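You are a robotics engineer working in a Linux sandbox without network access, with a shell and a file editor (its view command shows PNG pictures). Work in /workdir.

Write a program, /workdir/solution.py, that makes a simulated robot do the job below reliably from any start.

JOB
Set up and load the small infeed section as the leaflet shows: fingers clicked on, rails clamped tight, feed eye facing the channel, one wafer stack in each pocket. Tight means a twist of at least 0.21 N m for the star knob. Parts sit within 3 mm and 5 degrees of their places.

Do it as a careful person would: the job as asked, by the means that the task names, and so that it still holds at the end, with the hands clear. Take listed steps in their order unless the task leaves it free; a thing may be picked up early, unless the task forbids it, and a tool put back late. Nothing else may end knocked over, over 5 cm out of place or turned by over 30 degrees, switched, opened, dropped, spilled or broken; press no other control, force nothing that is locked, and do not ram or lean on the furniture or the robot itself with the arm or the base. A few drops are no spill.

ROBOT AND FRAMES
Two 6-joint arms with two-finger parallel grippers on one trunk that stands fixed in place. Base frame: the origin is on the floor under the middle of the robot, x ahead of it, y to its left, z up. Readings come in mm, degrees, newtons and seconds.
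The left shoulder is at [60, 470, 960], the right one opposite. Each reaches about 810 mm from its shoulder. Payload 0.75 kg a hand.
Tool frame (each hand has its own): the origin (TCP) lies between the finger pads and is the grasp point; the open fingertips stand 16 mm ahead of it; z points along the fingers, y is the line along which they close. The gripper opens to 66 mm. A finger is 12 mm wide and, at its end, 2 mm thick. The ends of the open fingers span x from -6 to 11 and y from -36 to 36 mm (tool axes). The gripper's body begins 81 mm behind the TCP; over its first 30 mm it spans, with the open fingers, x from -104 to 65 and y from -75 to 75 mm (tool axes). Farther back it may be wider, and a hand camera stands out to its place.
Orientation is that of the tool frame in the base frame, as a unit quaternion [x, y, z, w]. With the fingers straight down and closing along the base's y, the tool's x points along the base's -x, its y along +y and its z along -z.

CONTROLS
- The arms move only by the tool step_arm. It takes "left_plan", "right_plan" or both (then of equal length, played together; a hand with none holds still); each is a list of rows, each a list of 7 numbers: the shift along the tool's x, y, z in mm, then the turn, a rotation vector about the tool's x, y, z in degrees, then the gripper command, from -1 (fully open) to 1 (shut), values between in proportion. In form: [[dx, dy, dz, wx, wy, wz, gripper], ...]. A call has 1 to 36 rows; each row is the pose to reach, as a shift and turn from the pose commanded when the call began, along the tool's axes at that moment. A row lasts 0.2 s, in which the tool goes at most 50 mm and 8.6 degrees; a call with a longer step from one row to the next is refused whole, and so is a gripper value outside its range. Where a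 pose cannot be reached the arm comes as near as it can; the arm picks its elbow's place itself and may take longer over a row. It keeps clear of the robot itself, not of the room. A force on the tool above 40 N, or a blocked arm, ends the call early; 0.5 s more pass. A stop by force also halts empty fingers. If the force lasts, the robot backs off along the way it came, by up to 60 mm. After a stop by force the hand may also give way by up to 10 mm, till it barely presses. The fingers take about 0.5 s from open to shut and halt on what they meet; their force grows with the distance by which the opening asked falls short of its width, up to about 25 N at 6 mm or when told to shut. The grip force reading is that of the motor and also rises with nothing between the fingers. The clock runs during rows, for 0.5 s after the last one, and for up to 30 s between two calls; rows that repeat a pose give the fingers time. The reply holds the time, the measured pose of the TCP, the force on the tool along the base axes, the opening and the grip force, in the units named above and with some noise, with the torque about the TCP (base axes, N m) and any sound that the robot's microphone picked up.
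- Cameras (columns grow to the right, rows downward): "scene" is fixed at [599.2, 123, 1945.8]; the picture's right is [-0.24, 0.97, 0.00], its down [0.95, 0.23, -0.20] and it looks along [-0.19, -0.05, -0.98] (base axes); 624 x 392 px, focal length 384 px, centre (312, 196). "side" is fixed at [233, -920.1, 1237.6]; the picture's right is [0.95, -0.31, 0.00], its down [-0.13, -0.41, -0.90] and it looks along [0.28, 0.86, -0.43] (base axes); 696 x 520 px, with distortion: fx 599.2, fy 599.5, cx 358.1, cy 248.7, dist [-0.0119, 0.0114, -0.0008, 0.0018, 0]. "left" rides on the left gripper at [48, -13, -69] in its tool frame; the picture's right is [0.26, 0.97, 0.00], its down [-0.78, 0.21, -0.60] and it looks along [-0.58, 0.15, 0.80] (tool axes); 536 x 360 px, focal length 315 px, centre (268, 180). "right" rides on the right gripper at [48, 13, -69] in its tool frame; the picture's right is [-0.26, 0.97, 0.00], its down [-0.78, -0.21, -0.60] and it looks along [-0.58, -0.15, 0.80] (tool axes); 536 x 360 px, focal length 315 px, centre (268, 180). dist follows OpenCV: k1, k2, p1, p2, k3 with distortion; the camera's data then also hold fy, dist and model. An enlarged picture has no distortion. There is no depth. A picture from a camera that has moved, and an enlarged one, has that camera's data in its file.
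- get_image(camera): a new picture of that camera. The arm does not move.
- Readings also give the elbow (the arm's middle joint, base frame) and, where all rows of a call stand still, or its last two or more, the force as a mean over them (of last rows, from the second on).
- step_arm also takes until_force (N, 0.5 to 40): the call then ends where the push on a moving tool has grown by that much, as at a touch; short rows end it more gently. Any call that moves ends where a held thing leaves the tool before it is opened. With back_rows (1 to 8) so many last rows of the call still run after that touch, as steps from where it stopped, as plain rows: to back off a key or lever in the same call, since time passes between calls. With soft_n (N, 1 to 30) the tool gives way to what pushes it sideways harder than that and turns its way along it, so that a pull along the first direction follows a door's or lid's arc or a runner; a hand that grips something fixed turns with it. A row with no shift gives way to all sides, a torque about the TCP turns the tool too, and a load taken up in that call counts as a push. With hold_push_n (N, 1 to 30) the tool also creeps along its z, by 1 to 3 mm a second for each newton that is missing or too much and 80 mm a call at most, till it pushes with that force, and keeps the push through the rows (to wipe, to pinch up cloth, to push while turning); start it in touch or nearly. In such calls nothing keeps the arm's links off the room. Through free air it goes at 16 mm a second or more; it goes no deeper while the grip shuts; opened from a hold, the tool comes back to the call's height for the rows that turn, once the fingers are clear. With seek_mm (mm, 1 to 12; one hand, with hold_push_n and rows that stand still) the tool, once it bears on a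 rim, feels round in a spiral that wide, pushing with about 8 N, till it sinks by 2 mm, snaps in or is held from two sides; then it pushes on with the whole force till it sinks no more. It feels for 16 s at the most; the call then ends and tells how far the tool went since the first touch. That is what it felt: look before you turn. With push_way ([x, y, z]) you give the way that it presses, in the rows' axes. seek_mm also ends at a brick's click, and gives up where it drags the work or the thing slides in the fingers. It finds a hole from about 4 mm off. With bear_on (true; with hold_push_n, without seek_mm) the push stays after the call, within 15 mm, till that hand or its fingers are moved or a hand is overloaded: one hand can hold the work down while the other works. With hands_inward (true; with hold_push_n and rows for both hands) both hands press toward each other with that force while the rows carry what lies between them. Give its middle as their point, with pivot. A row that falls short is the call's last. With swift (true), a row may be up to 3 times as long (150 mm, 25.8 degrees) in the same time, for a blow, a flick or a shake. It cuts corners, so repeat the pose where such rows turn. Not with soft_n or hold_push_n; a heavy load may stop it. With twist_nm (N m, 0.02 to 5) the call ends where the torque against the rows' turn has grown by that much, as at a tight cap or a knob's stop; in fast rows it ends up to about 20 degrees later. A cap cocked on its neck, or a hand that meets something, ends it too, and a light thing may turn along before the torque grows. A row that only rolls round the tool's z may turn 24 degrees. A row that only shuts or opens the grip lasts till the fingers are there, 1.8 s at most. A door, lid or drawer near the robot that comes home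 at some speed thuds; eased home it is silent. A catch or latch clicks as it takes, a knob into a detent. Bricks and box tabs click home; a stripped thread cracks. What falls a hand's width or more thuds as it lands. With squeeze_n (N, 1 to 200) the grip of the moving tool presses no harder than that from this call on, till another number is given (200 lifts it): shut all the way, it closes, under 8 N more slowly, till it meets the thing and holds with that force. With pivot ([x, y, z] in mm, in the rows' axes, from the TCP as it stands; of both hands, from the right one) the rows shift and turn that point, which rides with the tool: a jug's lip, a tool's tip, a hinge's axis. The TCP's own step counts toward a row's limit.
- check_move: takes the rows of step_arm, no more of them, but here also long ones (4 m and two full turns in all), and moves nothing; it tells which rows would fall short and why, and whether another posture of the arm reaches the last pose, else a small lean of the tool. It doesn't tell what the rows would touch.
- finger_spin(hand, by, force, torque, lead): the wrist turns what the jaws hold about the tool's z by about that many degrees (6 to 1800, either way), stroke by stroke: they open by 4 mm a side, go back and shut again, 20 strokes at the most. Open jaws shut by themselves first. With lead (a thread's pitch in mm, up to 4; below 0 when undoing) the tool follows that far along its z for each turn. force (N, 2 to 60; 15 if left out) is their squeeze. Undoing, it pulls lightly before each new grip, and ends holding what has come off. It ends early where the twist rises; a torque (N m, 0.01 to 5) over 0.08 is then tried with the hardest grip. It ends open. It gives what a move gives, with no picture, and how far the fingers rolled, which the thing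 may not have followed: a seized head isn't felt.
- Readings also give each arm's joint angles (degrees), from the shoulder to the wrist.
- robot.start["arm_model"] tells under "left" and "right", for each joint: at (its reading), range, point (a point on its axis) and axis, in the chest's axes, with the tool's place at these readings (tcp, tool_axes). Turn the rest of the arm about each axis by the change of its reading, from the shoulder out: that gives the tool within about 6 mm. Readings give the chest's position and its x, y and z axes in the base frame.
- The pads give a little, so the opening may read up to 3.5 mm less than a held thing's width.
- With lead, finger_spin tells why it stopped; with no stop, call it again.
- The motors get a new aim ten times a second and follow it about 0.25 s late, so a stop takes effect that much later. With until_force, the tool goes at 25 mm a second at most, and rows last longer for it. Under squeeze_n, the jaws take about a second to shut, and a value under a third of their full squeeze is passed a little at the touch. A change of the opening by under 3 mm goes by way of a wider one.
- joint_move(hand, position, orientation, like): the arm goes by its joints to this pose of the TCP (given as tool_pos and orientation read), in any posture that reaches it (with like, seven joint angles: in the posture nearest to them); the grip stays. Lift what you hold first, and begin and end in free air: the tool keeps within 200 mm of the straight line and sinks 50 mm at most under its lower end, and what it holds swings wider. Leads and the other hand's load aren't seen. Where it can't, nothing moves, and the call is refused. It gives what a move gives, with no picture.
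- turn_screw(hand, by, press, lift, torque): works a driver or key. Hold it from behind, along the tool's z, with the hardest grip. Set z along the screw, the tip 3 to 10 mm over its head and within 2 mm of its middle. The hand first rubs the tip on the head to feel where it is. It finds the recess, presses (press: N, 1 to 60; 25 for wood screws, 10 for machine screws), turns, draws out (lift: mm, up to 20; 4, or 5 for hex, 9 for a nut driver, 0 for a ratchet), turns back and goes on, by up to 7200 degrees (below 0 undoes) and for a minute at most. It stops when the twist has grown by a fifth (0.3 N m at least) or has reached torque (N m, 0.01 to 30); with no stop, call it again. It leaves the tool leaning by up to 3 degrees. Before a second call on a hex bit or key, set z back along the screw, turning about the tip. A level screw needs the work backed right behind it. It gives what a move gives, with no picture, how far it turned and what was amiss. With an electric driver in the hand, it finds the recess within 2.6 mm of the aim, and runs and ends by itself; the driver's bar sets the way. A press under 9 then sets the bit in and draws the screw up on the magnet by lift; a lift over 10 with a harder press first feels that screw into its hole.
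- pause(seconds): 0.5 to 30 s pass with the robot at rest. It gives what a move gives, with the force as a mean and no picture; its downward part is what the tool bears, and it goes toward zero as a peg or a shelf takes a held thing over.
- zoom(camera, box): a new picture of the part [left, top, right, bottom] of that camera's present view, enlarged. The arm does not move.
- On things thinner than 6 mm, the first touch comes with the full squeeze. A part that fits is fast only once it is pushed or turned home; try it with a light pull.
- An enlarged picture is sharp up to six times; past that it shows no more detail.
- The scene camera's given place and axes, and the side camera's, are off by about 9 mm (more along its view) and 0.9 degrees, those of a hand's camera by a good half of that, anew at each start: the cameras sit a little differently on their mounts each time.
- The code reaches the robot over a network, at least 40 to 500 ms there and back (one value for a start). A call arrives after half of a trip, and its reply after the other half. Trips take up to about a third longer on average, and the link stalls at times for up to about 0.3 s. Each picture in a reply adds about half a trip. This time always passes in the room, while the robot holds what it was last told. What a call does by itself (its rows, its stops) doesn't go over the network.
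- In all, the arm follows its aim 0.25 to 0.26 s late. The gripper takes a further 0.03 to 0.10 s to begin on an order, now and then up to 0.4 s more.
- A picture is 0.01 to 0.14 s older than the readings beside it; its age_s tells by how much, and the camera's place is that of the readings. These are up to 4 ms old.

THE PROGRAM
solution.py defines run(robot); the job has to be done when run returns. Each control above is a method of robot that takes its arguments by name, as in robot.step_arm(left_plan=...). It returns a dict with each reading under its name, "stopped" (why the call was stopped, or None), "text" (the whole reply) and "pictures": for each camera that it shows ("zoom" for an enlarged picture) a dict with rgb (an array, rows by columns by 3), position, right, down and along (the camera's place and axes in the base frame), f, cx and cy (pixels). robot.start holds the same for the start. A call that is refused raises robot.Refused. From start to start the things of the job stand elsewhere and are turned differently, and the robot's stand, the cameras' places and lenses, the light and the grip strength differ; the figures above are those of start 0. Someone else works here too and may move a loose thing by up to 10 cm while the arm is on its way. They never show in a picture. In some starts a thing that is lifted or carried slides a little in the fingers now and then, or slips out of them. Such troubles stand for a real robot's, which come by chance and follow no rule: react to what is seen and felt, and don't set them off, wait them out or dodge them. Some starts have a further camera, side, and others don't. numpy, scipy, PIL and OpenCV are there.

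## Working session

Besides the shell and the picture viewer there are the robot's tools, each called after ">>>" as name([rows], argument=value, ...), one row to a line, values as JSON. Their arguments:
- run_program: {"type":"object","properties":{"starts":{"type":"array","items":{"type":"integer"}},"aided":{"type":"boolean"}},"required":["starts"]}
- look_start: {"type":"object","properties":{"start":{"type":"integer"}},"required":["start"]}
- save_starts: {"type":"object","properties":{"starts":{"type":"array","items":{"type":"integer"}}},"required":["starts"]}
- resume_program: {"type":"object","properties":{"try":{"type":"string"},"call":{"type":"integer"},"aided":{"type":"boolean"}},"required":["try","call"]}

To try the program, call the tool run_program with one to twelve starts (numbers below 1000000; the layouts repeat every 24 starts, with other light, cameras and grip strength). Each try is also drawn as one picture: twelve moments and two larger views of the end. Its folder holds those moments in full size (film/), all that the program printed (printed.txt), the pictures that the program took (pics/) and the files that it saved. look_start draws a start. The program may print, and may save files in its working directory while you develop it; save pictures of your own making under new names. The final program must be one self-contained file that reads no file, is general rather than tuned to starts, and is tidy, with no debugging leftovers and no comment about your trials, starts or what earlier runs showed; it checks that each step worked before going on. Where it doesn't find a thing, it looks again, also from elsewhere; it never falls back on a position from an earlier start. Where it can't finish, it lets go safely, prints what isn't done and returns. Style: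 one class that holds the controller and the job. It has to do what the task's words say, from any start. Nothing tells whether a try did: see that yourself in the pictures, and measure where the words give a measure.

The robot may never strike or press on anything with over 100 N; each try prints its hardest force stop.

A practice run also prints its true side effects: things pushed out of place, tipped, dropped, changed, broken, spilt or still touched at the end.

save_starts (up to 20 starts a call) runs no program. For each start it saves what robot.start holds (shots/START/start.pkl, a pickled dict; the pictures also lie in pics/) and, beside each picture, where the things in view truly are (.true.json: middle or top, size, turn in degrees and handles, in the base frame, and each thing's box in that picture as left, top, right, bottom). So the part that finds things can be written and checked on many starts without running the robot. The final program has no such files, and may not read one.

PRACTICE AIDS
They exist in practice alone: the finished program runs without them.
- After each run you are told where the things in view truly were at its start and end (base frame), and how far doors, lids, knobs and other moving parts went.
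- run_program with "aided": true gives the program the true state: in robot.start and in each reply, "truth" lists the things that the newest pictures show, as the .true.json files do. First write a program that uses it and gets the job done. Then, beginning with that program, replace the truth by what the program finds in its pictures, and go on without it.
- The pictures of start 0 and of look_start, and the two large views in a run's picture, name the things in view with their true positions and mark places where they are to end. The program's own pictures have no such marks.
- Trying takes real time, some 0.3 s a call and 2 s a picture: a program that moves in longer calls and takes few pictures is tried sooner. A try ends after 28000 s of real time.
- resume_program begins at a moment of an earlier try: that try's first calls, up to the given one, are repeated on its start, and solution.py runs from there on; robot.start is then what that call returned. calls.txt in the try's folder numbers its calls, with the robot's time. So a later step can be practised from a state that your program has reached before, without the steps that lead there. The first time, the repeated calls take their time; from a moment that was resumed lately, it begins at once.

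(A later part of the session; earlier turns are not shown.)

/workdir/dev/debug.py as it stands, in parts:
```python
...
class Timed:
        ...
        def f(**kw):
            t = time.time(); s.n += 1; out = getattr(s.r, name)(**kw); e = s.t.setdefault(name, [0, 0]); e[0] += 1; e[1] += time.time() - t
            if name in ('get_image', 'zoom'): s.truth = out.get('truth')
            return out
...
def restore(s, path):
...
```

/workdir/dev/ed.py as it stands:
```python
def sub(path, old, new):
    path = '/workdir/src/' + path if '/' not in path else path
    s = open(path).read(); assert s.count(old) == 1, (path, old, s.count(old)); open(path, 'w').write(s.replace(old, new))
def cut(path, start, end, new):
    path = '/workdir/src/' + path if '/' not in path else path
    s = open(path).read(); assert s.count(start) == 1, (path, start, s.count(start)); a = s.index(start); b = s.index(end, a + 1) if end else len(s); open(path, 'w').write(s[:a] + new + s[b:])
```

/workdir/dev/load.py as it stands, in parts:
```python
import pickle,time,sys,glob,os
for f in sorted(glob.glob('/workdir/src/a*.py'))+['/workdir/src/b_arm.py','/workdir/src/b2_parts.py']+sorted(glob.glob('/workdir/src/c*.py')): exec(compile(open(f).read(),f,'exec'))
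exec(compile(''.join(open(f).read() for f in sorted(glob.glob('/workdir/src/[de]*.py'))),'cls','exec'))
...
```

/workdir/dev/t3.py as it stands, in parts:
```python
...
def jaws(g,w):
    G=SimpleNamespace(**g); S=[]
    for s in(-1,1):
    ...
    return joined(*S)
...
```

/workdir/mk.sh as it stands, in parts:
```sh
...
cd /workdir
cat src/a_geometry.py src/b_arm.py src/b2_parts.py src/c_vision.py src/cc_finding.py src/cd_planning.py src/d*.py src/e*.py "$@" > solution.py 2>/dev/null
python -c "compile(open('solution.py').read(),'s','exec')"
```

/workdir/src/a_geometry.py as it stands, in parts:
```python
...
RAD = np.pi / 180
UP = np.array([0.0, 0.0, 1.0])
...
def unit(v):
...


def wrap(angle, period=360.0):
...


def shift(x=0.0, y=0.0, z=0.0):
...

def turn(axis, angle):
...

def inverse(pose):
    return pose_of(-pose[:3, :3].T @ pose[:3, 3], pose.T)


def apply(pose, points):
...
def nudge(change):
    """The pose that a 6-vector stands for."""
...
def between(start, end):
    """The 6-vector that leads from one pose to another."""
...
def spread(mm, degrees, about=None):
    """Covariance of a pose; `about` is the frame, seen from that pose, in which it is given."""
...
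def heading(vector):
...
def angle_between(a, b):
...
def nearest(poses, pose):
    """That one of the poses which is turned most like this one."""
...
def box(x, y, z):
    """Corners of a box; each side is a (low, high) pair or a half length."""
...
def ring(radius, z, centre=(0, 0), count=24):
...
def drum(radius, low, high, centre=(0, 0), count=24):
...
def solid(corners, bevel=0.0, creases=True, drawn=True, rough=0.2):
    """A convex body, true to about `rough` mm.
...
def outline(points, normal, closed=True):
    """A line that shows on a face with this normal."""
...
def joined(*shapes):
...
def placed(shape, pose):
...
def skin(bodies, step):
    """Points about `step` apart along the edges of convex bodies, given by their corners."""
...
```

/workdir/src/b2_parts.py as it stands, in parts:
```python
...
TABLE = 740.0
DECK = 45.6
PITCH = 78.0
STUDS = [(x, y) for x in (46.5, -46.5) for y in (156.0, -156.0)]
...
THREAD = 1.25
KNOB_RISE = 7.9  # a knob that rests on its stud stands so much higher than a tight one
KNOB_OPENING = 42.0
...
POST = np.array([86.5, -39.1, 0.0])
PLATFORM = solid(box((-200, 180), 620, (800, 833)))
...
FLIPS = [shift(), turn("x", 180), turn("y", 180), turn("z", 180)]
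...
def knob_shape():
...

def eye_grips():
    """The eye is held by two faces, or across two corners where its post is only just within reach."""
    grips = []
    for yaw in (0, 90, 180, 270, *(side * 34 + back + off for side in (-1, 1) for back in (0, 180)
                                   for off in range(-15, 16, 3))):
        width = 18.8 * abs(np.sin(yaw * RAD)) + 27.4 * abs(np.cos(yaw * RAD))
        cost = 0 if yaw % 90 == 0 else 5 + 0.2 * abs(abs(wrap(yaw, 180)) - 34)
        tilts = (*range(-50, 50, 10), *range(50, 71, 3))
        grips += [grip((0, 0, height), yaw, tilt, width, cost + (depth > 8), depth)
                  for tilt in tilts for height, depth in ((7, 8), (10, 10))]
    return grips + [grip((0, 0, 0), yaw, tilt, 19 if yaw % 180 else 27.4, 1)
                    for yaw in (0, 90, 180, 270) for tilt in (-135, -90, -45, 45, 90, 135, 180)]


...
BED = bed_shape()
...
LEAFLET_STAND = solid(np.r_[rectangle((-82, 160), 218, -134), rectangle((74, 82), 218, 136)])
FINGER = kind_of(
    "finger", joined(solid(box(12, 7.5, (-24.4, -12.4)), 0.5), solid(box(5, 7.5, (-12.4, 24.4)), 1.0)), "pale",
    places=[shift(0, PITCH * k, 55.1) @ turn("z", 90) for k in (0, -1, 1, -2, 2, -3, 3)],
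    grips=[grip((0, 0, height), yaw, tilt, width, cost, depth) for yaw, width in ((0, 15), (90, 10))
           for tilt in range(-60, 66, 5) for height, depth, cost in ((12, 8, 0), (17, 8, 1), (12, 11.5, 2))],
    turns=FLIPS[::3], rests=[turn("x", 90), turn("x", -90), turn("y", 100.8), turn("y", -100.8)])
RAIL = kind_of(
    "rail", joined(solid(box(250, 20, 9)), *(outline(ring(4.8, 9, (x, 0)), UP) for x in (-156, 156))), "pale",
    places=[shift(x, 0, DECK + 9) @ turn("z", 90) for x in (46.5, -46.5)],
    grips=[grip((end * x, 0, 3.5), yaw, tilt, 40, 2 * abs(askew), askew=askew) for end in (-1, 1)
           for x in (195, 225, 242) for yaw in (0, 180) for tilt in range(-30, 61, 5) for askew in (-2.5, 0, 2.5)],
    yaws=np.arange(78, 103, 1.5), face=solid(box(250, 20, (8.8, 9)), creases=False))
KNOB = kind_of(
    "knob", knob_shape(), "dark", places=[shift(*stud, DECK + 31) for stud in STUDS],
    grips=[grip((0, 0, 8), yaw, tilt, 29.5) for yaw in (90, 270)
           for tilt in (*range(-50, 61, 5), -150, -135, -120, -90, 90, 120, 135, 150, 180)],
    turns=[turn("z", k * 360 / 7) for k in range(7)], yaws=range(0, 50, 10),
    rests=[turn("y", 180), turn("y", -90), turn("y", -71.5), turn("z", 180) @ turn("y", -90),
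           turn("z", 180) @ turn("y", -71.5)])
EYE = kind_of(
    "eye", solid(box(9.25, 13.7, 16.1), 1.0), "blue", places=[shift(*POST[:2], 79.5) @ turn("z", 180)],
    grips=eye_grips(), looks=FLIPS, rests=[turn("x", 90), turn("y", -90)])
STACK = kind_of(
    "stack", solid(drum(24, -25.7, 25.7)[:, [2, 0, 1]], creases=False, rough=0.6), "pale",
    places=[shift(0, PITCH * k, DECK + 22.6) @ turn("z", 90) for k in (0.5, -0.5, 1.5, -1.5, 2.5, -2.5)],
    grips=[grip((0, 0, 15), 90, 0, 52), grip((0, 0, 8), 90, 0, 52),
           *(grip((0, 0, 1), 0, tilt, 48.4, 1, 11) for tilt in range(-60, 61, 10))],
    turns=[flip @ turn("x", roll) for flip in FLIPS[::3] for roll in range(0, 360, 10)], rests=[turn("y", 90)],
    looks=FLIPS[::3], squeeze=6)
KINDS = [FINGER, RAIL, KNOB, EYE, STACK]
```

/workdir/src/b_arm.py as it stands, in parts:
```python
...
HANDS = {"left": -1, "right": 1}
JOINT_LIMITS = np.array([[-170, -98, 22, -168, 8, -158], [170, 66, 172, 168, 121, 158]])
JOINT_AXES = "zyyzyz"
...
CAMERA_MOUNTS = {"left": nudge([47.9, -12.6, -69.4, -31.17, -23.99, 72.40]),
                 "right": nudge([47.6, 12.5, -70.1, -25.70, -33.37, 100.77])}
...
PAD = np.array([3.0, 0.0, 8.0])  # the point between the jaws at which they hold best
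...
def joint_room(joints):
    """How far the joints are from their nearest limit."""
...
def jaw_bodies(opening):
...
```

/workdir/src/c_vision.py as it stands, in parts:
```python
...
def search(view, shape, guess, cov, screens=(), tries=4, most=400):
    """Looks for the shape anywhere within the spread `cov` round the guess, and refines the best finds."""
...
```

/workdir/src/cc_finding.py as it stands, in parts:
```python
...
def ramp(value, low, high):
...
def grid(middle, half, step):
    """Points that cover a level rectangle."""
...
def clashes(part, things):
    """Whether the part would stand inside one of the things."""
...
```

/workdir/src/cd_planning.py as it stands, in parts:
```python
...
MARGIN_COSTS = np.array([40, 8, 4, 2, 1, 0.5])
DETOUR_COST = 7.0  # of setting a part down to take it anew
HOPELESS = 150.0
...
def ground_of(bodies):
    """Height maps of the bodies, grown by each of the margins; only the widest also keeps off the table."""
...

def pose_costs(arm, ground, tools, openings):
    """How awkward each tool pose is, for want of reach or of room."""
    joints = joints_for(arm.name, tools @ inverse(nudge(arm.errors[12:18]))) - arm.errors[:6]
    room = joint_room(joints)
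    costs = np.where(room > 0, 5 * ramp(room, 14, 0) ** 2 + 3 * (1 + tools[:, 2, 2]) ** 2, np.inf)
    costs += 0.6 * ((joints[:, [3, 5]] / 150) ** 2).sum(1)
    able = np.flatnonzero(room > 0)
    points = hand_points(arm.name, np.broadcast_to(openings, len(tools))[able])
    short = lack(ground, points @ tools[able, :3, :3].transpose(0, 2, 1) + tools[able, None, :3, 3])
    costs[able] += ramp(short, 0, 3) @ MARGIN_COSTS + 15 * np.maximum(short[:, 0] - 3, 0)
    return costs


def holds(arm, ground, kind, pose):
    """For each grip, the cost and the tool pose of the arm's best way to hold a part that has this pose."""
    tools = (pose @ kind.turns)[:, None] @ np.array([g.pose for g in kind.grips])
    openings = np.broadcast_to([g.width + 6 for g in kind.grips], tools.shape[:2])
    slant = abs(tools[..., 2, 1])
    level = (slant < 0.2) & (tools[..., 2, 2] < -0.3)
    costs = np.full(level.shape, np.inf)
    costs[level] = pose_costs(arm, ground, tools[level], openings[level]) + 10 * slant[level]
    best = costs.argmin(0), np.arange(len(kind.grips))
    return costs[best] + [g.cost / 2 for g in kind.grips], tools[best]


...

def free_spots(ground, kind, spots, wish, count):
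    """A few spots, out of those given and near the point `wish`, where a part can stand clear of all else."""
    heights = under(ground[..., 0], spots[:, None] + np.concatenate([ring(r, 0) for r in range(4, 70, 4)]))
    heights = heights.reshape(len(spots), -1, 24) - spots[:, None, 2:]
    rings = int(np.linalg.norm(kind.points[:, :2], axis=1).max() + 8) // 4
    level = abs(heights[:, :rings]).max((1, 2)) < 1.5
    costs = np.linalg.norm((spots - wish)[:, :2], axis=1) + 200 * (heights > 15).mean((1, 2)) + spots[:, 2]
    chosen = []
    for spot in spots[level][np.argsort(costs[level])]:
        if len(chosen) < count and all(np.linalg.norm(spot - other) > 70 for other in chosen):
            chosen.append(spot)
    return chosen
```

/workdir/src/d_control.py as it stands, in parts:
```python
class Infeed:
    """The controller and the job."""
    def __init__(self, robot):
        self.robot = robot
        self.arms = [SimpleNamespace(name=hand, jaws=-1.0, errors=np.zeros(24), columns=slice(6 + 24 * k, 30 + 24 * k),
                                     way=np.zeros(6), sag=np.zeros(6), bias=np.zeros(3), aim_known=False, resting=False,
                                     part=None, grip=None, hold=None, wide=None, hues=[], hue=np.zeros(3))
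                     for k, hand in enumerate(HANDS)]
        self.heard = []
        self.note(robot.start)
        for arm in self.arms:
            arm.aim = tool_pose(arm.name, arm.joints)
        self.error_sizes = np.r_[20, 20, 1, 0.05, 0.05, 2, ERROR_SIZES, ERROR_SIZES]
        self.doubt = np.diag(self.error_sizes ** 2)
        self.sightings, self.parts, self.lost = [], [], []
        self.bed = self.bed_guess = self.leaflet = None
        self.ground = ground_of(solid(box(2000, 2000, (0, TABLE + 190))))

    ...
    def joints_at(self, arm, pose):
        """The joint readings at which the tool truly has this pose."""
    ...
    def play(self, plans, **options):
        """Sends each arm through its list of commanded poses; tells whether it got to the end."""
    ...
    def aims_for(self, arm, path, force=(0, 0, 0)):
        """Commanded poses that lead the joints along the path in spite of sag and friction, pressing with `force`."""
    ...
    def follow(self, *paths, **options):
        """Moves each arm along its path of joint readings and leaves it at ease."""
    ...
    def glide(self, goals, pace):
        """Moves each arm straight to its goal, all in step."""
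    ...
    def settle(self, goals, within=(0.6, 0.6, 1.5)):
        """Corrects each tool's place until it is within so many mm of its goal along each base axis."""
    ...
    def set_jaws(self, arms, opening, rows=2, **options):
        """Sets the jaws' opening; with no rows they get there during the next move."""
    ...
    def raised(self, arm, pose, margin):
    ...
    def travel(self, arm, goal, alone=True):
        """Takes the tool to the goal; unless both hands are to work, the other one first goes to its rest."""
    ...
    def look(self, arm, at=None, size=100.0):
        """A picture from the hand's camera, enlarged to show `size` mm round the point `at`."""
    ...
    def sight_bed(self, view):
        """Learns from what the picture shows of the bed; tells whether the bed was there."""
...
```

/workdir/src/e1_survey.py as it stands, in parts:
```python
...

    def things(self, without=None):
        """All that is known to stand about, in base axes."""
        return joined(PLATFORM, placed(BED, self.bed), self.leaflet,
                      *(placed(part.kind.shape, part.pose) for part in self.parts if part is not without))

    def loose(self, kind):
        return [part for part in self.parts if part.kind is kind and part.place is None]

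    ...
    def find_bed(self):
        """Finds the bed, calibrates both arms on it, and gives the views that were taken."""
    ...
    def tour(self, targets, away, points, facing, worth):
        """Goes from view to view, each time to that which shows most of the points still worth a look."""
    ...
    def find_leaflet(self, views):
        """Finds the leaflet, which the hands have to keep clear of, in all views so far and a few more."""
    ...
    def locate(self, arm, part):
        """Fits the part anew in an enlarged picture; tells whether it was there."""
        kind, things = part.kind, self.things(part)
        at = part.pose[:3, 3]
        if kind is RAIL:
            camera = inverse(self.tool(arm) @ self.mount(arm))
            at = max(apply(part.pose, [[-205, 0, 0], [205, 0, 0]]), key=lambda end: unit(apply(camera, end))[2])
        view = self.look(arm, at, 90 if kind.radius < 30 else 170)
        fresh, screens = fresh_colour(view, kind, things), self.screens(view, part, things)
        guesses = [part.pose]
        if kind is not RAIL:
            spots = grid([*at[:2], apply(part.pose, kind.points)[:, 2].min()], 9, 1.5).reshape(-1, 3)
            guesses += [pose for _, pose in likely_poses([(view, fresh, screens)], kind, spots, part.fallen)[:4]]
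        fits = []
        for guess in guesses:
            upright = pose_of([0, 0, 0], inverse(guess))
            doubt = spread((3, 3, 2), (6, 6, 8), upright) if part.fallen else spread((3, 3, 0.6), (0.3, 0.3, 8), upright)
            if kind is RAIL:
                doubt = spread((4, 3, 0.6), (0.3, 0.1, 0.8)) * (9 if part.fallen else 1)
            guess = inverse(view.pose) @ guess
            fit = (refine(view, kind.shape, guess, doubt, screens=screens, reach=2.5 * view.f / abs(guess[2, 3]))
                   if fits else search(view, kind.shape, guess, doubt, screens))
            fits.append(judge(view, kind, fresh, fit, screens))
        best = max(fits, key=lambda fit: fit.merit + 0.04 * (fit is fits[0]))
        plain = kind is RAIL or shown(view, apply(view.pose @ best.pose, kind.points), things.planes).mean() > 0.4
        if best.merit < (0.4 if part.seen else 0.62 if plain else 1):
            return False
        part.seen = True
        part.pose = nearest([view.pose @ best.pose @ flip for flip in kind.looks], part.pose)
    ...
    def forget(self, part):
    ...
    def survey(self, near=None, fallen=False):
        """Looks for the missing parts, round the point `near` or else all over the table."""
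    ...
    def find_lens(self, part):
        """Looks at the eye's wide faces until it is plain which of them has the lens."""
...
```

View /workdir/tmp/m1.png

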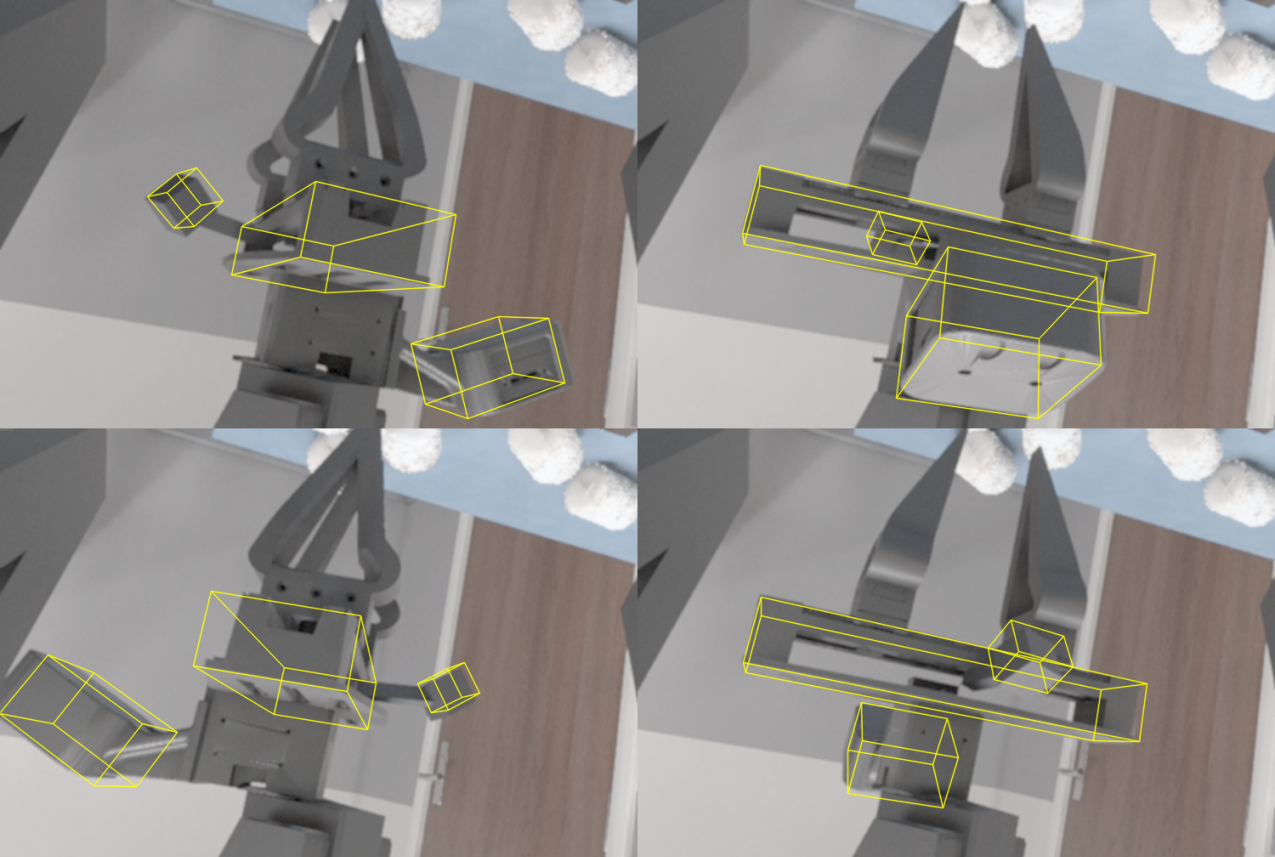

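```bash
cd /workdir && python - <<'EOF'
exec(open('/workdir/dev/ed.py').read())
cut('b_arm.py', 'PALM = ', 'HAND = ', '''PALM = skin([box((-28, 21), 75, (-96, -72)), box((-36, 16), 36, (-140, -96)), drum(35, -235, -140, count=8),
             apply(CAMERA_MOUNTS["right"], box(11.5, 8, (-17, -1.5))),
             apply(shift(-81, 0, -114.5) @ turn("y", 25), box(23, 22, 14))], 12)
''')
sub('b_arm.py', '[[-170, -98, 22, -168, 8, -158], [170, 66, 172, 168, 121, 158]]', '[[-170, -98, 20, -168, 8, -164], [170, 69, 172, 168, 123, 164]]')
cut('b2_parts.py', 'def eye_grips', 'BED = ', '''def across(length, width, yaw):
    """How far the jaws must open for a rectangle when the tool points toward `yaw`."""
    return length * abs(np.sin(yaw * RAD)) + width * abs(np.cos(yaw * RAD))


def eye_grips():
    """The eye is held by two faces, or across two corners where its post is only just within reach."""
    grips = []
    for yaw in (0, 90, 180, 270, *(side * 34 + 180 + off for side in (-1, 1) for off in range(-15, 16, 3))):
        cost = 0 if yaw % 90 == 0 else 5 + 0.2 * abs(abs(wrap(yaw, 180)) - 34)
        grips += [grip((0, 0, height), yaw, tilt, across(18.8, 27.4, yaw), cost + (depth > 8), depth)
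                  for tilt in (*range(-50, 40, 10), *range(40, 71, 3)) for height, depth in ((7, 8), (10, 10))]
    return grips + [grip((0, 0, 0), yaw, tilt, across(18.8, 27.4, yaw), 1)
                    for yaw in (0, 90, 180, 270) for tilt in (-135, -90, -45, 45, 90, 135, 180)]


def kind_of(name, shape, tint, rests=(), **traits):
    """A kind of part.

    `turns` leave it the same, `looks` leave its outline so, and `rests` are how it may lie if fallen. The
    `rough_grips` only serve to fetch it from an awkward spot. At `clear` mm over its place it touches nothing, and
    down to `seat` it slides freely.
    """
    corners = np.concatenate(shape.corners)
    usual = dict(face=shape, turns=FLIPS[:1], looks=traits.get("turns", FLIPS[:1]), yaws=range(0, 180, 15),
                 rough_grips=[], squeeze=200, clicks=False)
    return SimpleNamespace(
        name=name, shape=shape, tint=tint, points=skin([corners], 8), radius=np.linalg.norm(corners, axis=1).max(),
        rests=[shift(z=-apply(rest, corners)[:, 2].min()) @ rest for rest in (shift(), *rests)], **{**usual, **traits})


''')
cut('b2_parts.py', 'FINGER = ', 'KINDS = ', '''FINGER = kind_of(
    "finger", joined(solid(box(12, 7.5, (-24.4, -12.4)), 0.5), solid(box(5, 7.5, (-12.4, 24.4)), 1.0)), "pale",
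    places=[shift(0, PITCH * k, 55.1) @ turn("z", 90) for k in (0, -1, 1, -2, 2, -3, 3)],
    grips=[grip((0, 0, height), yaw, tilt, across(10, 15, yaw), cost, depth) for yaw in (0, 90)
           for tilt in range(-60, 61, 5) for height, depth, cost in ((12, 8, 0), (17, 8, 1), (12, 11.5, 2))],
    rough_grips=[grip((0, 0, height), yaw, tilt, across(10, 15, yaw), 2 + 0.1 * abs(wrap(yaw, 90)), 11.5)
                 for yaw in range(0, 180, 10) for tilt in range(-60, 61, 4) for height in (14, 20)],
    turns=FLIPS[::3], rests=[turn("x", 90), turn("x", -90), turn("y", 100.8), turn("y", -100.8)],
    clear=19, seat=3.5, clicks=True)
RAIL = kind_of(
    "rail", joined(solid(box(250, 20, 9)), *(outline(ring(4.8, 9, (x, 0)), UP) for x in (-156, 156))), "pale",
    places=[shift(x, 0, DECK + 9) @ turn("z", 90) for x in (46.5, -46.5)],
    grips=[grip((x, 0, 3.5), yaw, tilt, 40, 2 * abs(askew), askew=askew) for x in (195, 225, 242)
           for yaw in (0, 180) for tilt in range(-30, 61, 5) for askew in (-2.5, 0, 2.5)],
    yaws=np.arange(78, 103, 1.5), face=solid(box(250, 20, (8.8, 9)), creases=False), clear=33, seat=-0.5)
KNOB = kind_of(
    "knob", knob_shape(), "dark", places=[shift(*stud, DECK + 31) for stud in STUDS],
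    grips=[grip((0, 0, 8), yaw, tilt, 29.5) for yaw in (90, 270)
           for tilt in (*range(-50, 61, 5), -150, -135, -120, -90, 90, 120, 135, 150, 180)],
    rough_grips=[grip((0, 0, 10), yaw, tilt, 30, 2, 11.5) for yaw in (90, 103, 270, 283) for tilt in range(-60, 61, 3)],
    turns=[turn("z", k * 360 / 7) for k in range(7)], yaws=range(0, 50, 10),
    rests=[turn("y", 180), turn("y", -90), turn("y", -71.5), turn("z", 180) @ turn("y", -90),
           turn("z", 180) @ turn("y", -71.5)], clear=KNOB_RISE + 6.5, seat=KNOB_RISE - 0.5)
EYE = kind_of(
    "eye", solid(box(9.25, 13.7, 16.1), 1.0), "blue", places=[shift(*POST[:2], 79.5) @ turn("z", 180)],
    grips=eye_grips(), looks=FLIPS, rests=[turn("x", 90), turn("y", -90)],
    rough_grips=[grip((0, 0, 11), yaw, tilt, across(18.8, 27.4, yaw), 2 + 0.1 * abs(wrap(yaw, 90)), 11)
                 for yaw in range(0, 360, 10) for tilt in range(-60, 61, 4)], clear=13, seat=3.5, clicks=True)
STACK = kind_of(
    "stack", solid(drum(24, -25.7, 25.7)[:, [2, 0, 1]], creases=False, rough=0.6), "pale",
    places=[shift(0, PITCH * k, DECK + 22.6) @ turn("z", 90) for k in (0.5, -0.5, 1.5, -1.5, 2.5, -2.5)],
    grips=[grip((0, 0, 15), 90, 0, 52), grip((0, 0, 8), 90, 0, 52), grip((0, 0, 18), 90, 0, 52, 2, 11),
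           *(grip((x, 0, 1), 0, tilt, 48.4, 1 + abs(x) / 8, 11) for tilt in range(-60, 61, 5) for x in (-8, 0, 8))],
    rough_grips=[*(grip((0, 0, 19), 90 + yaw, 0, 52 + 0.4 * abs(yaw) + 0.2 * abs(askew), 5, 11, askew)
                   for yaw in (-14, -7, 0, 7, 14) for askew in (-12, 0, 12)),
                 *(grip((x, 0, 3), yaw, tilt, 48.4 + 0.4 * abs(yaw), 3 + abs(yaw) / 5, 11)
                   for x in (-16, 0, 16) for yaw in (-15, 0, 15) for tilt in range(-60, 61, 5))],
    turns=[flip @ turn("x", roll) for flip in FLIPS[::3] for roll in range(0, 360, 6)], rests=[turn("y", 90)],
    looks=FLIPS[::3], squeeze=5, clear=38, seat=0)
''')
cut('cd_planning.py', 'def holds', 'def free_spots', '''def holds(arm, ground, kind, pose, grips):
    """For each grip, the cost and the tool pose of the arm's best way to hold a part that has this pose."""
    tools = (pose @ np.array(kind.turns))[:, None] @ np.array([g.pose for g in grips])
    openings = np.broadcast_to([g.width + SLACKS[-1] for g in grips], tools.shape[:2])
    slant = abs(tools[..., 2, 1])
    level = (slant < 0.52) & (tools[..., 2, 2] < -0.3)
    costs = np.full(level.shape, np.inf)
    costs[level] = pose_costs(arm, ground, tools[level], openings[level]) + 5 * slant[level]
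    best = costs.argmin(0), np.arange(len(grips))
    return costs[best] + [g.cost / 2 for g in grips], tools[best]


def strokes(arm, ground, pose, grips):
    """For each grip, the angle and the first tool pose of the arm's widest clockwise stroke on a knob."""
    notches = np.array([turn("z", -k * NOTCH / 2) for k in range(28)])
    tools = (pose @ notches)[:, None] @ np.array([g.pose for g in grips])
    costs = [pose_costs(arm, ground, shift(z=z) @ tools.reshape(-1, 4, 4), KNOB_OPENING) for z in (0, KNOB.clear)]
    free = (np.max(costs, 0) < 8).reshape(len(notches), -1)
    runs = np.cumprod([np.roll(free, -k, 0) for k in range(len(notches))], 0).sum(0)
    return np.maximum(runs.max(0) - 1, 0) // 2 * NOTCH, tools[runs.argmax(0), np.arange(len(grips))]


''')
sub('cd_planning.py', 'DETOUR_COST =', 'SLACKS = np.array([14, 10, 6])  # by which the jaws may open wider than what they are to hold\nDETOUR_COST =')
sub('cd_planning.py', '5 * ramp(room, 14, 0) ** 2', '4 * ramp(room, 16, 0) ** 2 + 4 * ramp(room, 3, 0)')
cut('e1_survey.py', '    def things', '    def loose', '''    def things(self, *without):
        """All that is known to stand about, in base axes."""
        parts = [part for part in self.parts if not any(part is other for other in without)]
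        return joined(PLATFORM, placed(BED, self.bed), self.leaflet,
                      *(placed(part.kind.shape, part.pose) for part in parts))

''')
EOF
cat > src/e2_choosing.py <<'EOF'
    # ------------------------------------------------------------------------ choosing what to do

    def open_places(self, kind):
        taken = [part.place for part in self.parts if part.kind is kind]
        return [place for place in range(len(kind.places)) if place not in taken]

    def ways(self, kind, pose, grips):
        """The costs and tool poses, by arm and grip, of holding a part that has this pose."""
        costs, tools = zip(*(holds(arm, self.ground, kind, pose, grips) for arm in self.arms))
        return SimpleNamespace(costs=np.array(costs), tools=np.array(tools), place=None)

    def ways_at(self, kind, place, grips):
        """Likewise for a part in its place, where a knob is also to be turned."""
        pose = self.bed @ kind.places[place]
        ways = self.ways(kind, pose, grips)
        if kind is KNOB:
            ways.angles, ways.tools = map(np.array, zip(*(strokes(arm, self.ground, pose, grips) for arm in self.arms)))
            ways.costs = 250 / (ways.angles + 1)
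        ways.costs[:, len(kind.grips):], ways.place = np.inf, place
        return ways

    def stops(self, kind, grips, near, count, fallen=False):
        """Ways to set a part down in the open, on the table or on the bare deck."""
        spots = grid(self.bed[:3, 3] - [100, 0, 0], (150, 470), 10).reshape(-1, 3)
        spots = np.r_[spots[spots[:, 0] > self.front], apply(self.bed, grid([-42, 0, DECK], (0, 240), 10)[0])]
        yaws = range(0, 360, 15) if fallen or kind is EYE else kind.yaws
        return [self.ways(kind, shift(*spot) @ turn("z", yaw) @ rest, grips)
                for spot in free_spots(self.ground, kind, spots, near, count)
                for rest in (kind.rests if fallen else kind.rests[:1]) for yaw in yaws]

    def awkwardness(self, part, things):
        self.ground = ground_of(things)
        return self.ways(part.kind, part.pose, part.kind.grips + part.kind.rough_grips).costs.min()

    def obstacle(self, part):
        """The loose part, if there is one, that keeps the hands from this one."""
        cost = self.awkwardness(part, self.things(part))
        for other in self.parts if cost > 15 else ():
            if (other.place is None and other.kind is not RAIL and np.linalg.norm((other.pose - part.pose)[:3, 3]) < 180
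                    and self.awkwardness(part, self.things(part, other)) < cost - 8
                    and self.awkwardness(other, self.things(other)) < cost - 8):
                return other
        return None

    def choose(self, kind):
        """The next place to fill, and the loose part that suits it best with the other places in mind."""
        parts, places = self.loose(kind), self.open_places(kind)
        self.ground = ground_of(self.things())
        ends = [self.ways_at(kind, place, kind.grips).costs for place in places]
        table = np.zeros((len(places), len(parts)))
        for k, part in enumerate(parts):
            self.ground = ground_of(self.things(part))
            start = self.ways(kind, part.pose, kind.grips).costs
            table[:, k] = [min((start + end).min(), start.min() + end.min() + DETOUR_COST, HOPELESS) for end in ends]
            table[0, k] += min(start.min(), HOPELESS) + 5 * part.trouble
        return parts[linear_sum_assignment(table)[1][0]], places[0]

    def route(self, part, place):
        """The first leg of the part's best way to its place or, with no place, to where it is easy to take."""
        kind = part.kind
        self.ground = ground_of(self.things(part))
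        rough = self.ways(kind, part.pose, kind.rough_grips).costs.min(0)
        grips = kind.grips + [kind.rough_grips[k] for k in np.argsort(rough)[:8]]
        start = self.ways(kind, part.pose, grips)
        if place is None:
            ends = self.stops(kind, grips, [400, np.sign(part.pose[1, 3]) * 450, TABLE], 2)
            costs = np.array([ways.costs + ways.costs.min() for ways in ends])
        else:
            ends = [self.ways_at(kind, place, grips)]
            if (start.costs + ends[0].costs).min() > start.costs.min() + ends[0].costs.min() + DETOUR_COST:
                ends += self.stops(kind, grips, [380, (self.bed @ kind.places[place])[1, 3] / 3, TABLE], 3)
                ends += self.stops(kind, grips, [400, part.pose[1, 3], TABLE], 1, part.fallen)
            costs = np.array([ways.costs for ways in ends])
            further = np.r_[0, np.full(len(ends) - 1, np.inf)][:, None, None]
            for _ in range(3):
                further[1:] = DETOUR_COST + (costs[1:] + (costs + further).min(0)).min((1, 2), keepdims=True)
            costs += further
        totals = start.costs + costs
        if totals.min() > HOPELESS:
            raise RuntimeError(f"there is no way to bring a {kind.name} to its place")
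        stop, hand, k = np.unravel_index(totals.argmin(), totals.shape)
        part.pose, goal = (ways.tools[hand, k] @ inverse(grips[k].pose) for ways in (start, ends[stop]))
        return SimpleNamespace(arm=self.arms[hand], grip=grips[k], goal=goal, place=ends[stop].place,
                               costs=(start.costs[hand, k], ends[stop].costs[hand, k]))

    def rail_grips(self, part, place):
        """For each arm, the cost and the grip of its best way to hold the rail by its own end."""
        self.ground = ground_of(self.things(part))
        goal = self.bed @ RAIL.places[place]
        part.pose = nearest([part.pose @ flip for flip in FLIPS], goal)
        choices = []
        for arm, flip in zip(self.arms, FLIPS[::3]):
            grips = [SimpleNamespace(pose=flip @ g.pose, width=g.width, cost=g.cost) for g in RAIL.grips]
            costs = sum(holds(arm, self.ground, RAIL, pose, grips)[0] for pose in (part.pose, goal))
            costs += 0.3 * holds(arm, self.ground, RAIL, lifted(part.pose, RAIL_LANE), grips)[0]
            choices.append((costs.min(), grips[costs.argmin()]))
        return choices

EOF
rm src/e2_handling.py
cat > src/e3_handling.py <<'EOF'
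    # ------------------------------------------------------------------------ taking and letting go

    def holders(self):
        return [arm for arm in self.arms if arm.part]

    def tools_for(self, pose, height=0.0):
        """The goals for the arms at which the held part is so high over this pose."""
        return [(arm, shift(z=height) @ pose @ inverse(arm.hold)) for arm in self.holders()]

    def check_holds(self):
        for arm in self.holders():
            if not is_gripped(arm, arm.part.kind):
                name, arm.part = arm.part.kind.name, None
                self.lost.append((self.tool(arm) @ arm.hold)[:3, 3])
                raise RuntimeError(f"a {name} slipped out of the {arm.name} hand")

    def open_round(self, arm, pose, width):
        """Lets the jaws open, during the next move, as far round a part as there is room at this pose."""
        costs = pose_costs(arm, self.ground, np.array([pose] * len(SLACKS)), width + SLACKS)
        self.set_jaws([arm], width + SLACKS[::-1][np.argmin((costs - 0.25 * SLACKS)[::-1])], 0)

    def check_room(self, arm, planned, goal, width):
        """Raises if the goal has become much more awkward than the pose that was planned."""
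        before, now = pose_costs(arm, self.ground, np.array([planned, goal]), width + SLACKS[-1], 0.7)
        if now > before + 20:
            raise RuntimeError(f"the {arm.name} hand's grip has to be planned anew")

    def approach(self, arm, part, grip):
        """Brings the hand before the part and fits that once more, from close by."""
        self.ground = ground_of(self.things())
        self.set_jaws([arm], grip.width + 30, 0)
        self.travel(arm, self.raised(arm, part.pose @ grip.pose @ shift(z=-45), 8), alone=part.kind is not RAIL)
        if not self.locate(arm, part) and not self.look_round(part):
            self.forget(part)
            self.lost.append(part.pose[:3, 3])
            raise RuntimeError(f"a {part.kind.name} is no longer where it was")

    def look_round(self, part):
        """Looks for the part from two more sides; raises if it is there after all, as the hand has left its way."""
        views = self.tour([part.pose[:3, 3]], 200, apply(part.pose, part.kind.points), UP, np.ones(len(part.kind.points)))
        if any(self.locate(view.arm, part) for view in itertools.islice(views, 2)):
            raise RuntimeError(f"a {part.kind.name} was hard to see")

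    def straddle(self, arm, part, grip, planned):
        """Sets the open jaws round the part."""
        goal = part.pose @ grip.pose
        self.ground = ground_of(self.things(part))
        self.check_room(arm, planned @ grip.pose, goal, grip.width)
        self.open_round(arm, goal, grip.width)
        for pose, pace, within in ((way_out(goal, 25), 10, (1, 1, 4)), (goal, 6, (0.7, 0.7, 1.5))):
            self.glide([(arm, pose)], pace)
            self.settle([(arm, pose)], within)
        miss = between(goal, self.tool(arm))
        if np.linalg.norm(miss[:3]) > 4:
            raise RuntimeError(f"the {arm.name} hand did not get round a {part.kind.name}")
        arm.grip, arm.hold = grip, inverse(grip.pose @ nudge(miss * [1, 0, 1, 0, 1, 0]))

    def take(self, part, choices):
        """Grips the part with each of the arms in the way given for it."""
        part.trouble += 1
        for arm, grip in choices:
            planned = part.pose
            self.approach(arm, part, grip)
            part.pose = nearest(part.pose @ np.array(part.kind.turns), planned)
            self.straddle(arm, part, grip, planned)
        arms = [arm for arm, _ in choices]
        self.set_jaws(arms, 0, 3, squeeze_n=part.kind.squeeze)
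        if not all(is_gripped(arm, part.kind) and arm.opening < arm.grip.width + 3 for arm in arms):
            raise RuntimeError(f"a grip on a {part.kind.name} failed")
        self.forget(part)
        for arm in arms:
            arm.part = part

    def sight_held(self, arm):
        """Finds how the part sits in the jaws, where it may have slid."""
        kind, mount = arm.part.kind, self.mount(arm)
        at = [0.85 * arm.grip.pose[0, 3], 0, 0] if kind is RAIL else [0, 0, 0]
        view = self.look(arm, apply(self.tool(arm) @ arm.hold, at), 2.5 * kind.radius)
        view.covered[:] = 0
        screens = [solid(body, drawn=False).planes[0] @ mount for body in jaw_bodies(arm.opening)]
        pad = inverse(arm.hold) @ shift(*PAD)
        firm, slid = (search(view, kind.shape, inverse(mount) @ arm.hold, spread(mm, degrees, pad), screens)
                      for mm, degrees in (((1, 0.5, 1), (1, 1.2, 1.5)), ((4, 0.6, 4), (3, 8, 4))))
        fit = slid if slid.support > firm.support + 0.1 else firm
        if fit.support < 0.45:
            raise RuntimeError(f"a {kind.name} sits askew in the {arm.name} hand")
        arm.hold = mount @ fit.pose

    def lower(self, goal, start, end):
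        """Lowers the held part from one height over the goal to another; tells whether it went freely."""
        for height in np.linspace(start, end, int((start - end) / 10) + 2)[1:]:
            goals = self.tools_for(goal, height)
            self.glide(goals, 4)
            if max((self.tool(arm) - tool)[2, 3] for arm, tool in goals) > 3.2:
                return False
        return True

    def click(self, goal):
        """Presses the held part, harder by steps, until it is heard to snap home. The press stays on."""
        (arm, tool), self.heard = self.tools_for(goal)[0], []
        for force in (0, 2.5, 5, 8, 12):
            self.play([(arm, self.aims_for(arm, [self.joints_at(arm, tool)] * 3, -force * UP))])
            if self.heard[-1:] in (["snap"], ["click"]):
                return True
        return False

    def release(self, pose, place=None):
        """Lets go of the held part, which then has this pose, and lifts the jaws off it."""
        arms = self.holders()
        part = arms[0].part
        part.pose, part.place, part.fallen = pose, place, part.kind is not STACK and pose[2, 2] < 0.9
        self.parts.append(part)
        for arm in arms:
            arm.part = None
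        self.withdraw(arms)

    def withdraw(self, arms):
        for arm in arms:
            self.open_round(arm, self.tool(arm), arm.grip.width)
        self.play([(arm, [arm.aim] * 2) for arm in arms])
        self.glide([(arm, way_out(self.tool(arm), 28)) for arm in arms], 7)
        self.ground = ground_of(self.things())

    def carry(self, goal, height):
        """Brings the held part to so high over the goal; a rail goes level, in both hands."""
        arm = self.holders()[0]
        if arm.part.kind is not RAIL:
            self.travel(*self.tools_for(goal, height)[0])
            return
        lift = shift(z=RAIL_LANE - (self.tool(arm) @ arm.hold @ arm.grip.pose)[2, 3])
        for goals in ([(each, lift @ self.tool(each)) for each in self.arms], self.tools_for(lifted(goal, RAIL_LANE)),
                      self.tools_for(goal, height)):
            if not self.glide(goals, 10):
                raise RuntimeError("a rail is held up")

    def set_down(self, goal):
        self.carry(goal, 12)
        self.lower(goal, 12, -0.5)
        self.release(goal)

    def set_in(self, goal, place):
        """Lines the held part up over its place and sets it in; where it catches, it tries again a little aside."""
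        kind, planned, on_bed = self.holders()[0].part.kind, self.tools_for(goal), inverse(self.bed) @ goal
        self.carry(goal, kind.clear + 4)
        for aside in ((0, 0), (0, 0), (1.1, 0), (-1.1, 0), (0, 1.1), (0, -1.1)):
            for arm in self.holders():
                self.sight_held(arm)
                self.sight_bed(self.look(arm))
            goal = self.bed @ shift(*aside) @ on_bed
            for (arm, before), (_, tool) in zip(planned, self.tools_for(goal)):
                self.check_room(arm, before, tool, arm.grip.width)
            self.settle(self.tools_for(goal, kind.clear), (1, 1.6, 2.5) if kind is RAIL else (0.5, 0.5, 2))
            if self.lower(goal, kind.clear, kind.seat) and (not kind.clicks or self.click(goal)):
                if kind is KNOB:
                    goal = self.start_thread(shift(z=kind.seat) @ goal)
                self.release(goal, place)
                return
            self.glide(self.tools_for(goal, kind.clear + 4), 6)
        raise RuntimeError(f"a {kind.name} does not go into its place")

    # ------------------------------------------------------------------------ turning the knobs

    def swing(self, arm, knob, start, end, pace, **options):
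        """Turns the tool about a knob between two clockwise angles, following its thread; gives the angle reached."""
        angles = np.linspace(start, end, int(abs(end - start) / pace) + 2)[1:]
        path = [self.joints_at(arm, screwed(knob, angle) @ arm.grip.pose) for angle in angles]
        if self.follow((arm, path), swift=bool(pace > 8), **options):
            return end
        now = inverse(knob) @ self.tool(arm) @ inverse(arm.grip.pose)
        return min(wrap(-heading(now[:, 0]) - end / 2) + end / 2, end - 0.1)

    def start_thread(self, knob):
        """Gives the knob its first turn on the stud while still holding it; gives its new pose."""
        arm = self.holders()[0]
        angle = min(strokes(arm, self.ground, knob, [arm.grip])[0][0] - NOTCH, 4 * NOTCH)
        return screwed(knob, self.swing(arm, knob, 0, angle, 7, twist_nm=TIGHT))

    def tighten(self, part):
        """Runs a knob down by quick, light strokes, then twists it hard until it has twice refused to turn."""
        self.ground = ground_of(self.things(part))
        ways = self.ways_at(KNOB, part.place, KNOB.grips)
        hand, k = np.unravel_index((ways.costs + ways.tools[..., 2, 2]).argmin(), ways.costs.shape)
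        arm, grip, span = self.arms[hand], KNOB.grips[k], ways.angles[hand, k]
        knob = ways.tools[hand, k] @ inverse(grip.pose)
        part.pose = nearest(part.pose @ np.array(KNOB.turns), screwed(knob, NOTCH))
        self.approach(arm, part, grip)
        start = -heading((inverse(knob) @ part.pose)[:, 0]) % NOTCH
        lowest, knob = knob[2, 3], lifted(knob, part.pose[2, 3])
        part.pose = screwed(knob, start)
        self.straddle(arm, part, grip, part.pose)
        quick, refusals = 5.2 / max(abs(grip.pose[2, 0]), 0.26), 0
        for _ in range(int(3000 / max(span, NOTCH)) + 6):
            self.set_jaws([arm], 0 if refusals else 25.5, 1, squeeze_n=KNOB.squeeze)
            end = self.swing(arm, knob, start, span, 2.5 if refusals else quick, twist_nm=TIGHT if refusals else SEATED)
            refusals = 0 if end == span else refusals + 1 if end - start < 20 else 1 + (refusals > 0)
            part.pose = lifted(part.pose @ turn("z", start - end), screwed(knob, end)[2, 3])
            if refusals > 2:
                break
            self.set_jaws([arm], KNOB_OPENING, 1)
            start = end - NOTCH * np.ceil(max(0, end + NOTCH - span) / NOTCH) if refusals else 0
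            knob = lifted(knob, max(screwed(knob, end - start)[2, 3], lowest))
            self.swing(arm, knob, end, start, quick)
        self.withdraw([arm])
        self.approach(arm, part, SimpleNamespace(pose=inverse(part.pose) @ screwed(knob, end) @ grip.pose, width=30))
        if refusals < 3 or part.pose[2, 3] > lowest + 2.5:
            raise RuntimeError("a knob does not run down tight")
        part.tight = True

EOF
cat > src/e4_job.py <<'EOF'
    # ------------------------------------------------------------------------ the job

    def check_place(self, arm, part):
        """Looks at a part that has just been set in; if it is not true in its place, it counts as loose again."""
        self.approach(arm, part, arm.grip)
        if not is_true(part, self.bed):
            part.place = None
            raise RuntimeError(f"a {part.kind.name} is not true in its place")

    def move(self, part, place=None):
        """Brings a part to its place, setting it down on the way where the grip or the hand has to change."""
        for _ in range(4):
            if part.kind is EYE:
                self.find_lens(part)
            leg = self.route(part, place)
            self.take(part, [(leg.arm, leg.grip)])
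            if leg.place is not None:
                self.set_in(leg.goal, place)
                self.check_place(leg.arm, part)
                return
            self.set_down(leg.goal)
            if place is None:
                self.approach(leg.arm, part, leg.grip)
                return
        raise RuntimeError(f"a {part.kind.name} gets no nearer to its place")

    def mount_rail(self):
        place = self.open_places(RAIL)[0]
        part = min(self.loose(RAIL), key=lambda rail: sum(cost for cost, _ in self.rail_grips(rail, place)))
        costs, grips = zip(*self.rail_grips(part, place))
        if max(costs) > HOPELESS:
            raise RuntimeError("there is no way to bring a rail to its place")
        for arm in self.arms:
            self.rest(arm)
        self.take(part, list(zip(self.arms, grips)))
        self.set_in(self.bed @ RAIL.places[place], place)
        for arm in self.arms:
            self.check_place(arm, part)

    def clear_ahead(self):
        """Fetches those parts into the open that would be hard to reach once the bed is built up."""
        bare = built = self.things(*self.parts)
        for kind in KINDS:
            built = joined(built, *(placed(kind.shape, self.bed @ place) for place in kind.places))
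            for part in self.loose(kind) if kind is not RAIL else ():
                cost = self.awkwardness(part, built)
                if cost > 12 and self.awkwardness(part, bare) < cost - 5:
                    self.move(self.obstacle(part) or part)
                    return True
        return False

    def find_missing(self):
        while any(map(self.missing, KINDS)):
            near = self.lost.pop() if self.lost else None
            self.survey(near, fallen=True)
            if near is None and any(map(self.missing, KINDS)):
                raise RuntimeError("not all parts are to be found")
        self.lost = []

    def recover(self):
        """Frees the hands after a mishap; what they still hold is set down in the open."""
        arms = self.holders()
        if arms and arms[0].part.kind is RAIL:
            self.set_down(arms[0].part.pose)
        elif arms:
            arm, hand = arms[0], int(arms[0] is self.arms[1])
            self.ground = ground_of(self.things())
            stops = self.stops(arm.part.kind, [arm.grip], [380, self.tool(arm)[1, 3], TABLE], 4, arm.part.fallen)
            best = min(stops, key=lambda ways: ways.costs[hand, 0])
            self.set_down(best.tools[hand, 0] @ inverse(arm.grip.pose))
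        for arm in self.arms:
            if arm.grip and arm.opening < arm.grip.width + 3:
                self.withdraw([arm])

    def undone(self):
        slack = sum(part.kind is KNOB and part.place is not None and not part.tight for part in self.parts)
        return ([f"{len(self.open_places(kind))} x {kind.name} not in place" for kind in KINDS if self.open_places(kind)]
                + [f"{slack} x knob not tight"] * bool(slack))

    def advance(self):
        """Does the next step of the leaflet."""
        self.recover()
        self.find_missing()
        self.cleared = self.cleared or not self.clear_ahead()
        slack = [part for part in self.parts if part.kind is KNOB and part.place is not None and not part.tight]
        kind = next(filter(self.open_places, KINDS), None)
        if not self.cleared:
            return
        if slack:
            self.tighten(slack[0])
        elif kind is RAIL:
            self.mount_rail()
        else:
            part, place = self.choose(kind)
            other = self.obstacle(part)
            self.move(*([other] if other else [part, place]))

    def prepare(self):
        self.find_leaflet(self.find_bed())
        self.survey()
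        self.front = min([self.bed[0, 3] - 150, *(part.pose[0, 3] for part in self.parts)])

    def work(self):
        mishaps = 0
        while self.undone() and mishaps < 25:
            try:
                self.advance()
            except (RuntimeError, self.robot.Refused) as mishap:
                print("Trying again:", mishap)
                mishaps += 1
        self.recover()
        for arm in self.arms:
            self.rest(arm)


EOF
python - <<'EOF'
exec(open('/workdir/dev/ed.py').read())
sub('a_geometry.py', 'def inverse(pose):', '''def lifted(pose, height):
    return shift(z=height - pose[2, 3]) @ pose


def inverse(pose):''')
sub('b2_parts.py', 'NOTCH =', '''SEATED, TIGHT = 0.22, 0.3  # N m at which a quick and a slow stroke on a knob end
RAIL_LANE = TABLE + 112  # the height at which a rail is carried
NOTCH =''')
sub('cd_planning.py', 'def pose_costs(arm, ground, tools, openings):', 'def pose_costs(arm, ground, tools, openings, stretch=0.0):')
sub('cd_planning.py', 'room = joint_room(joints)\n', 'room = joint_room(joints) + stretch\n')
sub('cd_planning.py', 'def free_spots(', '''def screwed(knob, angle):
    return knob @ turn("z", -angle) @ shift(z=-THREAD * angle / 360)


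def way_out(tool, length):
    """The tool's pose after it has risen by so much along the faces of its jaws."""
    return shift(*length * unit(UP - tool[2, 1] * tool[:3, 1])) @ tool


def is_gripped(arm, kind):
    return arm.opening > min(g.width for g in kind.grips) - 4.5


def is_true(part, bed):
    """Whether a part stands true in its place; a knob may still be high on its stud."""
    off = inverse(bed @ part.kind.places[part.place]) @ part.pose
    return np.hypot(*off[:2, 3]) < 2.6 and (part.kind is KNOB or abs(wrap(heading(off[:, 0]), 180)) < 4.5)


def free_spots(''')
sub('d_control.py', "self.bed = self.bed_guess = self.leaflet = None", "self.bed = self.bed_guess = self.leaflet = self.front = None\n        self.cleared = False")
sub('e1_survey.py', "        if kind is not RAIL:\n            spots = grid([*at[:2]", "        if kind is not RAIL and part.place is None:\n            spots = grid([*at[:2]")
sub('e1_survey.py', "            guess = inverse(view.pose) @ guess\n", """            elif kind is KNOB and part.place is not None:
                doubt = spread((0.6, 0.6, 3), (0.5, 0.5, 14))
            guess = inverse(view.pose) @ guess
""")
EOF
cat > dev/t27.py <<'EOF'
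exec(open('/workdir/dev/load.py').read())
L=pickle.load(open('tmp/layouts.pkl','rb'))
def layout(st):
    s=Infeed(SimpleNamespace(start=pickle.load(open(f'shots/0/start.pkl','rb'))))
    mk=lambda k,T: SimpleNamespace(kind=k,pose=T,place=None,fallen=False,seen=True,votes=np.zeros(4),trouble=0,tight=False)
    if isinstance(st,str) and not st.isdigit():
        s.robot=SimpleNamespace(n=0); restore(s,min(glob.glob(f'runs/{st}/cp_*.pkl'),key=lambda f:int(f.split('_')[-1][:-4]))); return s
    st=int(st); s.bed=L[st][0]
    s.leaflet=placed(LEAFLET_STAND,s.bed@shift(207 if s.bed[0,3]>590 else 262,0,134))
    for t in L[st][1]:
        k=[k for k in KINDS if k.name in t['name']][0]; s.parts.append(mk(k,shift(*t['centre'][:2],TABLE)@turn('z',t['yaw'])@k.rests[0]))
    for y in (0,50,-50,100,-100,150,-150):
        lf=placed(s.leaflet,shift(y=y))
        if not any(clashes(p,placed(lf,shift(-15,dy,30))) for p in s.parts for dy in(-30,30)): s.leaflet=lf; break
    rng=np.random.default_rng(st)
    for k in (KNOB,KNOB,KNOB,EYE):
        while True:
            p=np.array([rng.uniform(380,700),s.bed[1,3]+rng.uniform(300,520),TABLE])
            if all(np.linalg.norm(p-q.pose[:3,3])>60 for q in s.parts): break
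        s.parts.append(mk(k,shift(*p)@turn('z',rng.uniform(0,360))@k.rests[0]))
    s.front=min(p.pose[0,3] for p in s.parts)
    return s
def tiltof(T): return round(angle_between(T[:3,2],-UP))
if __name__=='__main__':
  for st in sys.argv[1:]:
    s=layout(st); t0=time.time(); out=[]; legs=[0]
    def move(part,place=None):
        if place is None: out.append('PARK:'+part.kind.name)
        for leg in range(4):
            try: g=s.route(part,place)
            except RuntimeError as e: out.append('FAIL:%s%s%s'%(part.kind.name,part.pose[:2,3].round(),place)); part.pose,part.place=(shift(400,-600,760),None) if place is None else (s.bed@part.kind.places[place],place); return
            legs[0]+=1
            if max(g.costs)>11: out.append('%s%s%s:%.0f/%.0f'%(part.kind.name,part.pose[:2,3].round().astype(int),'' if g.place is None else g.place,*g.costs))
            part.pose,part.place=g.goal,g.place
            if g.place==place: break
    def rail():
        place=s.open_places(RAIL)[0]; p=min(s.loose(RAIL),key=lambda r:sum(c for c,_ in s.rail_grips(r,place))); c=max(c for c,_ in s.rail_grips(p,place))
        if c>11: out.append('rail:%.0f'%c)
        p.place=place; p.pose=s.bed@RAIL.places[place]
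    s.move,s.mount_rail,s.tighten=move,rail,lambda p: setattr(p,'tight',True)
    while s.undone(): s.advance()
    print(st,s.bed[:2,3].round(),'%ds'%(time.time()-t0),legs,' '.join(out),flush=True)
EOF
export OMP_NUM_THREADS=1 OPENBLAS_NUM_THREADS=1; (python dev/t27.py 0 1 3 4 7 9 > tmp/a.txt 2>&1 &  python dev/t27.py 10 11 13 15 18 19 > tmp/b.txt 2>&1; wait); cat tmp/a.txt tmp/b.txt
```

```text
0 [605.  30.] 40s [26] rail:22 FAIL:eye[436. 520.]0
1 [506. -20.] 46s [26] 
3 [555.  30.] 56s [27] 
4 [556. -21.] 49s [28] 
7 [556.  29.] 61s [28] PARK:stack
9 [555. -20.] 48s [27] finger[637 128]:36/1
10 [556.  80.] 50s [25] rail:15
11 [554. -19.] 43s [26] 
13 [555. -20.] 46s [28] 
15 [504.  18.] 48s [24] 
18 [505. -70.] 52s [27] 
19 [504. -70.] 51s [26] 
```

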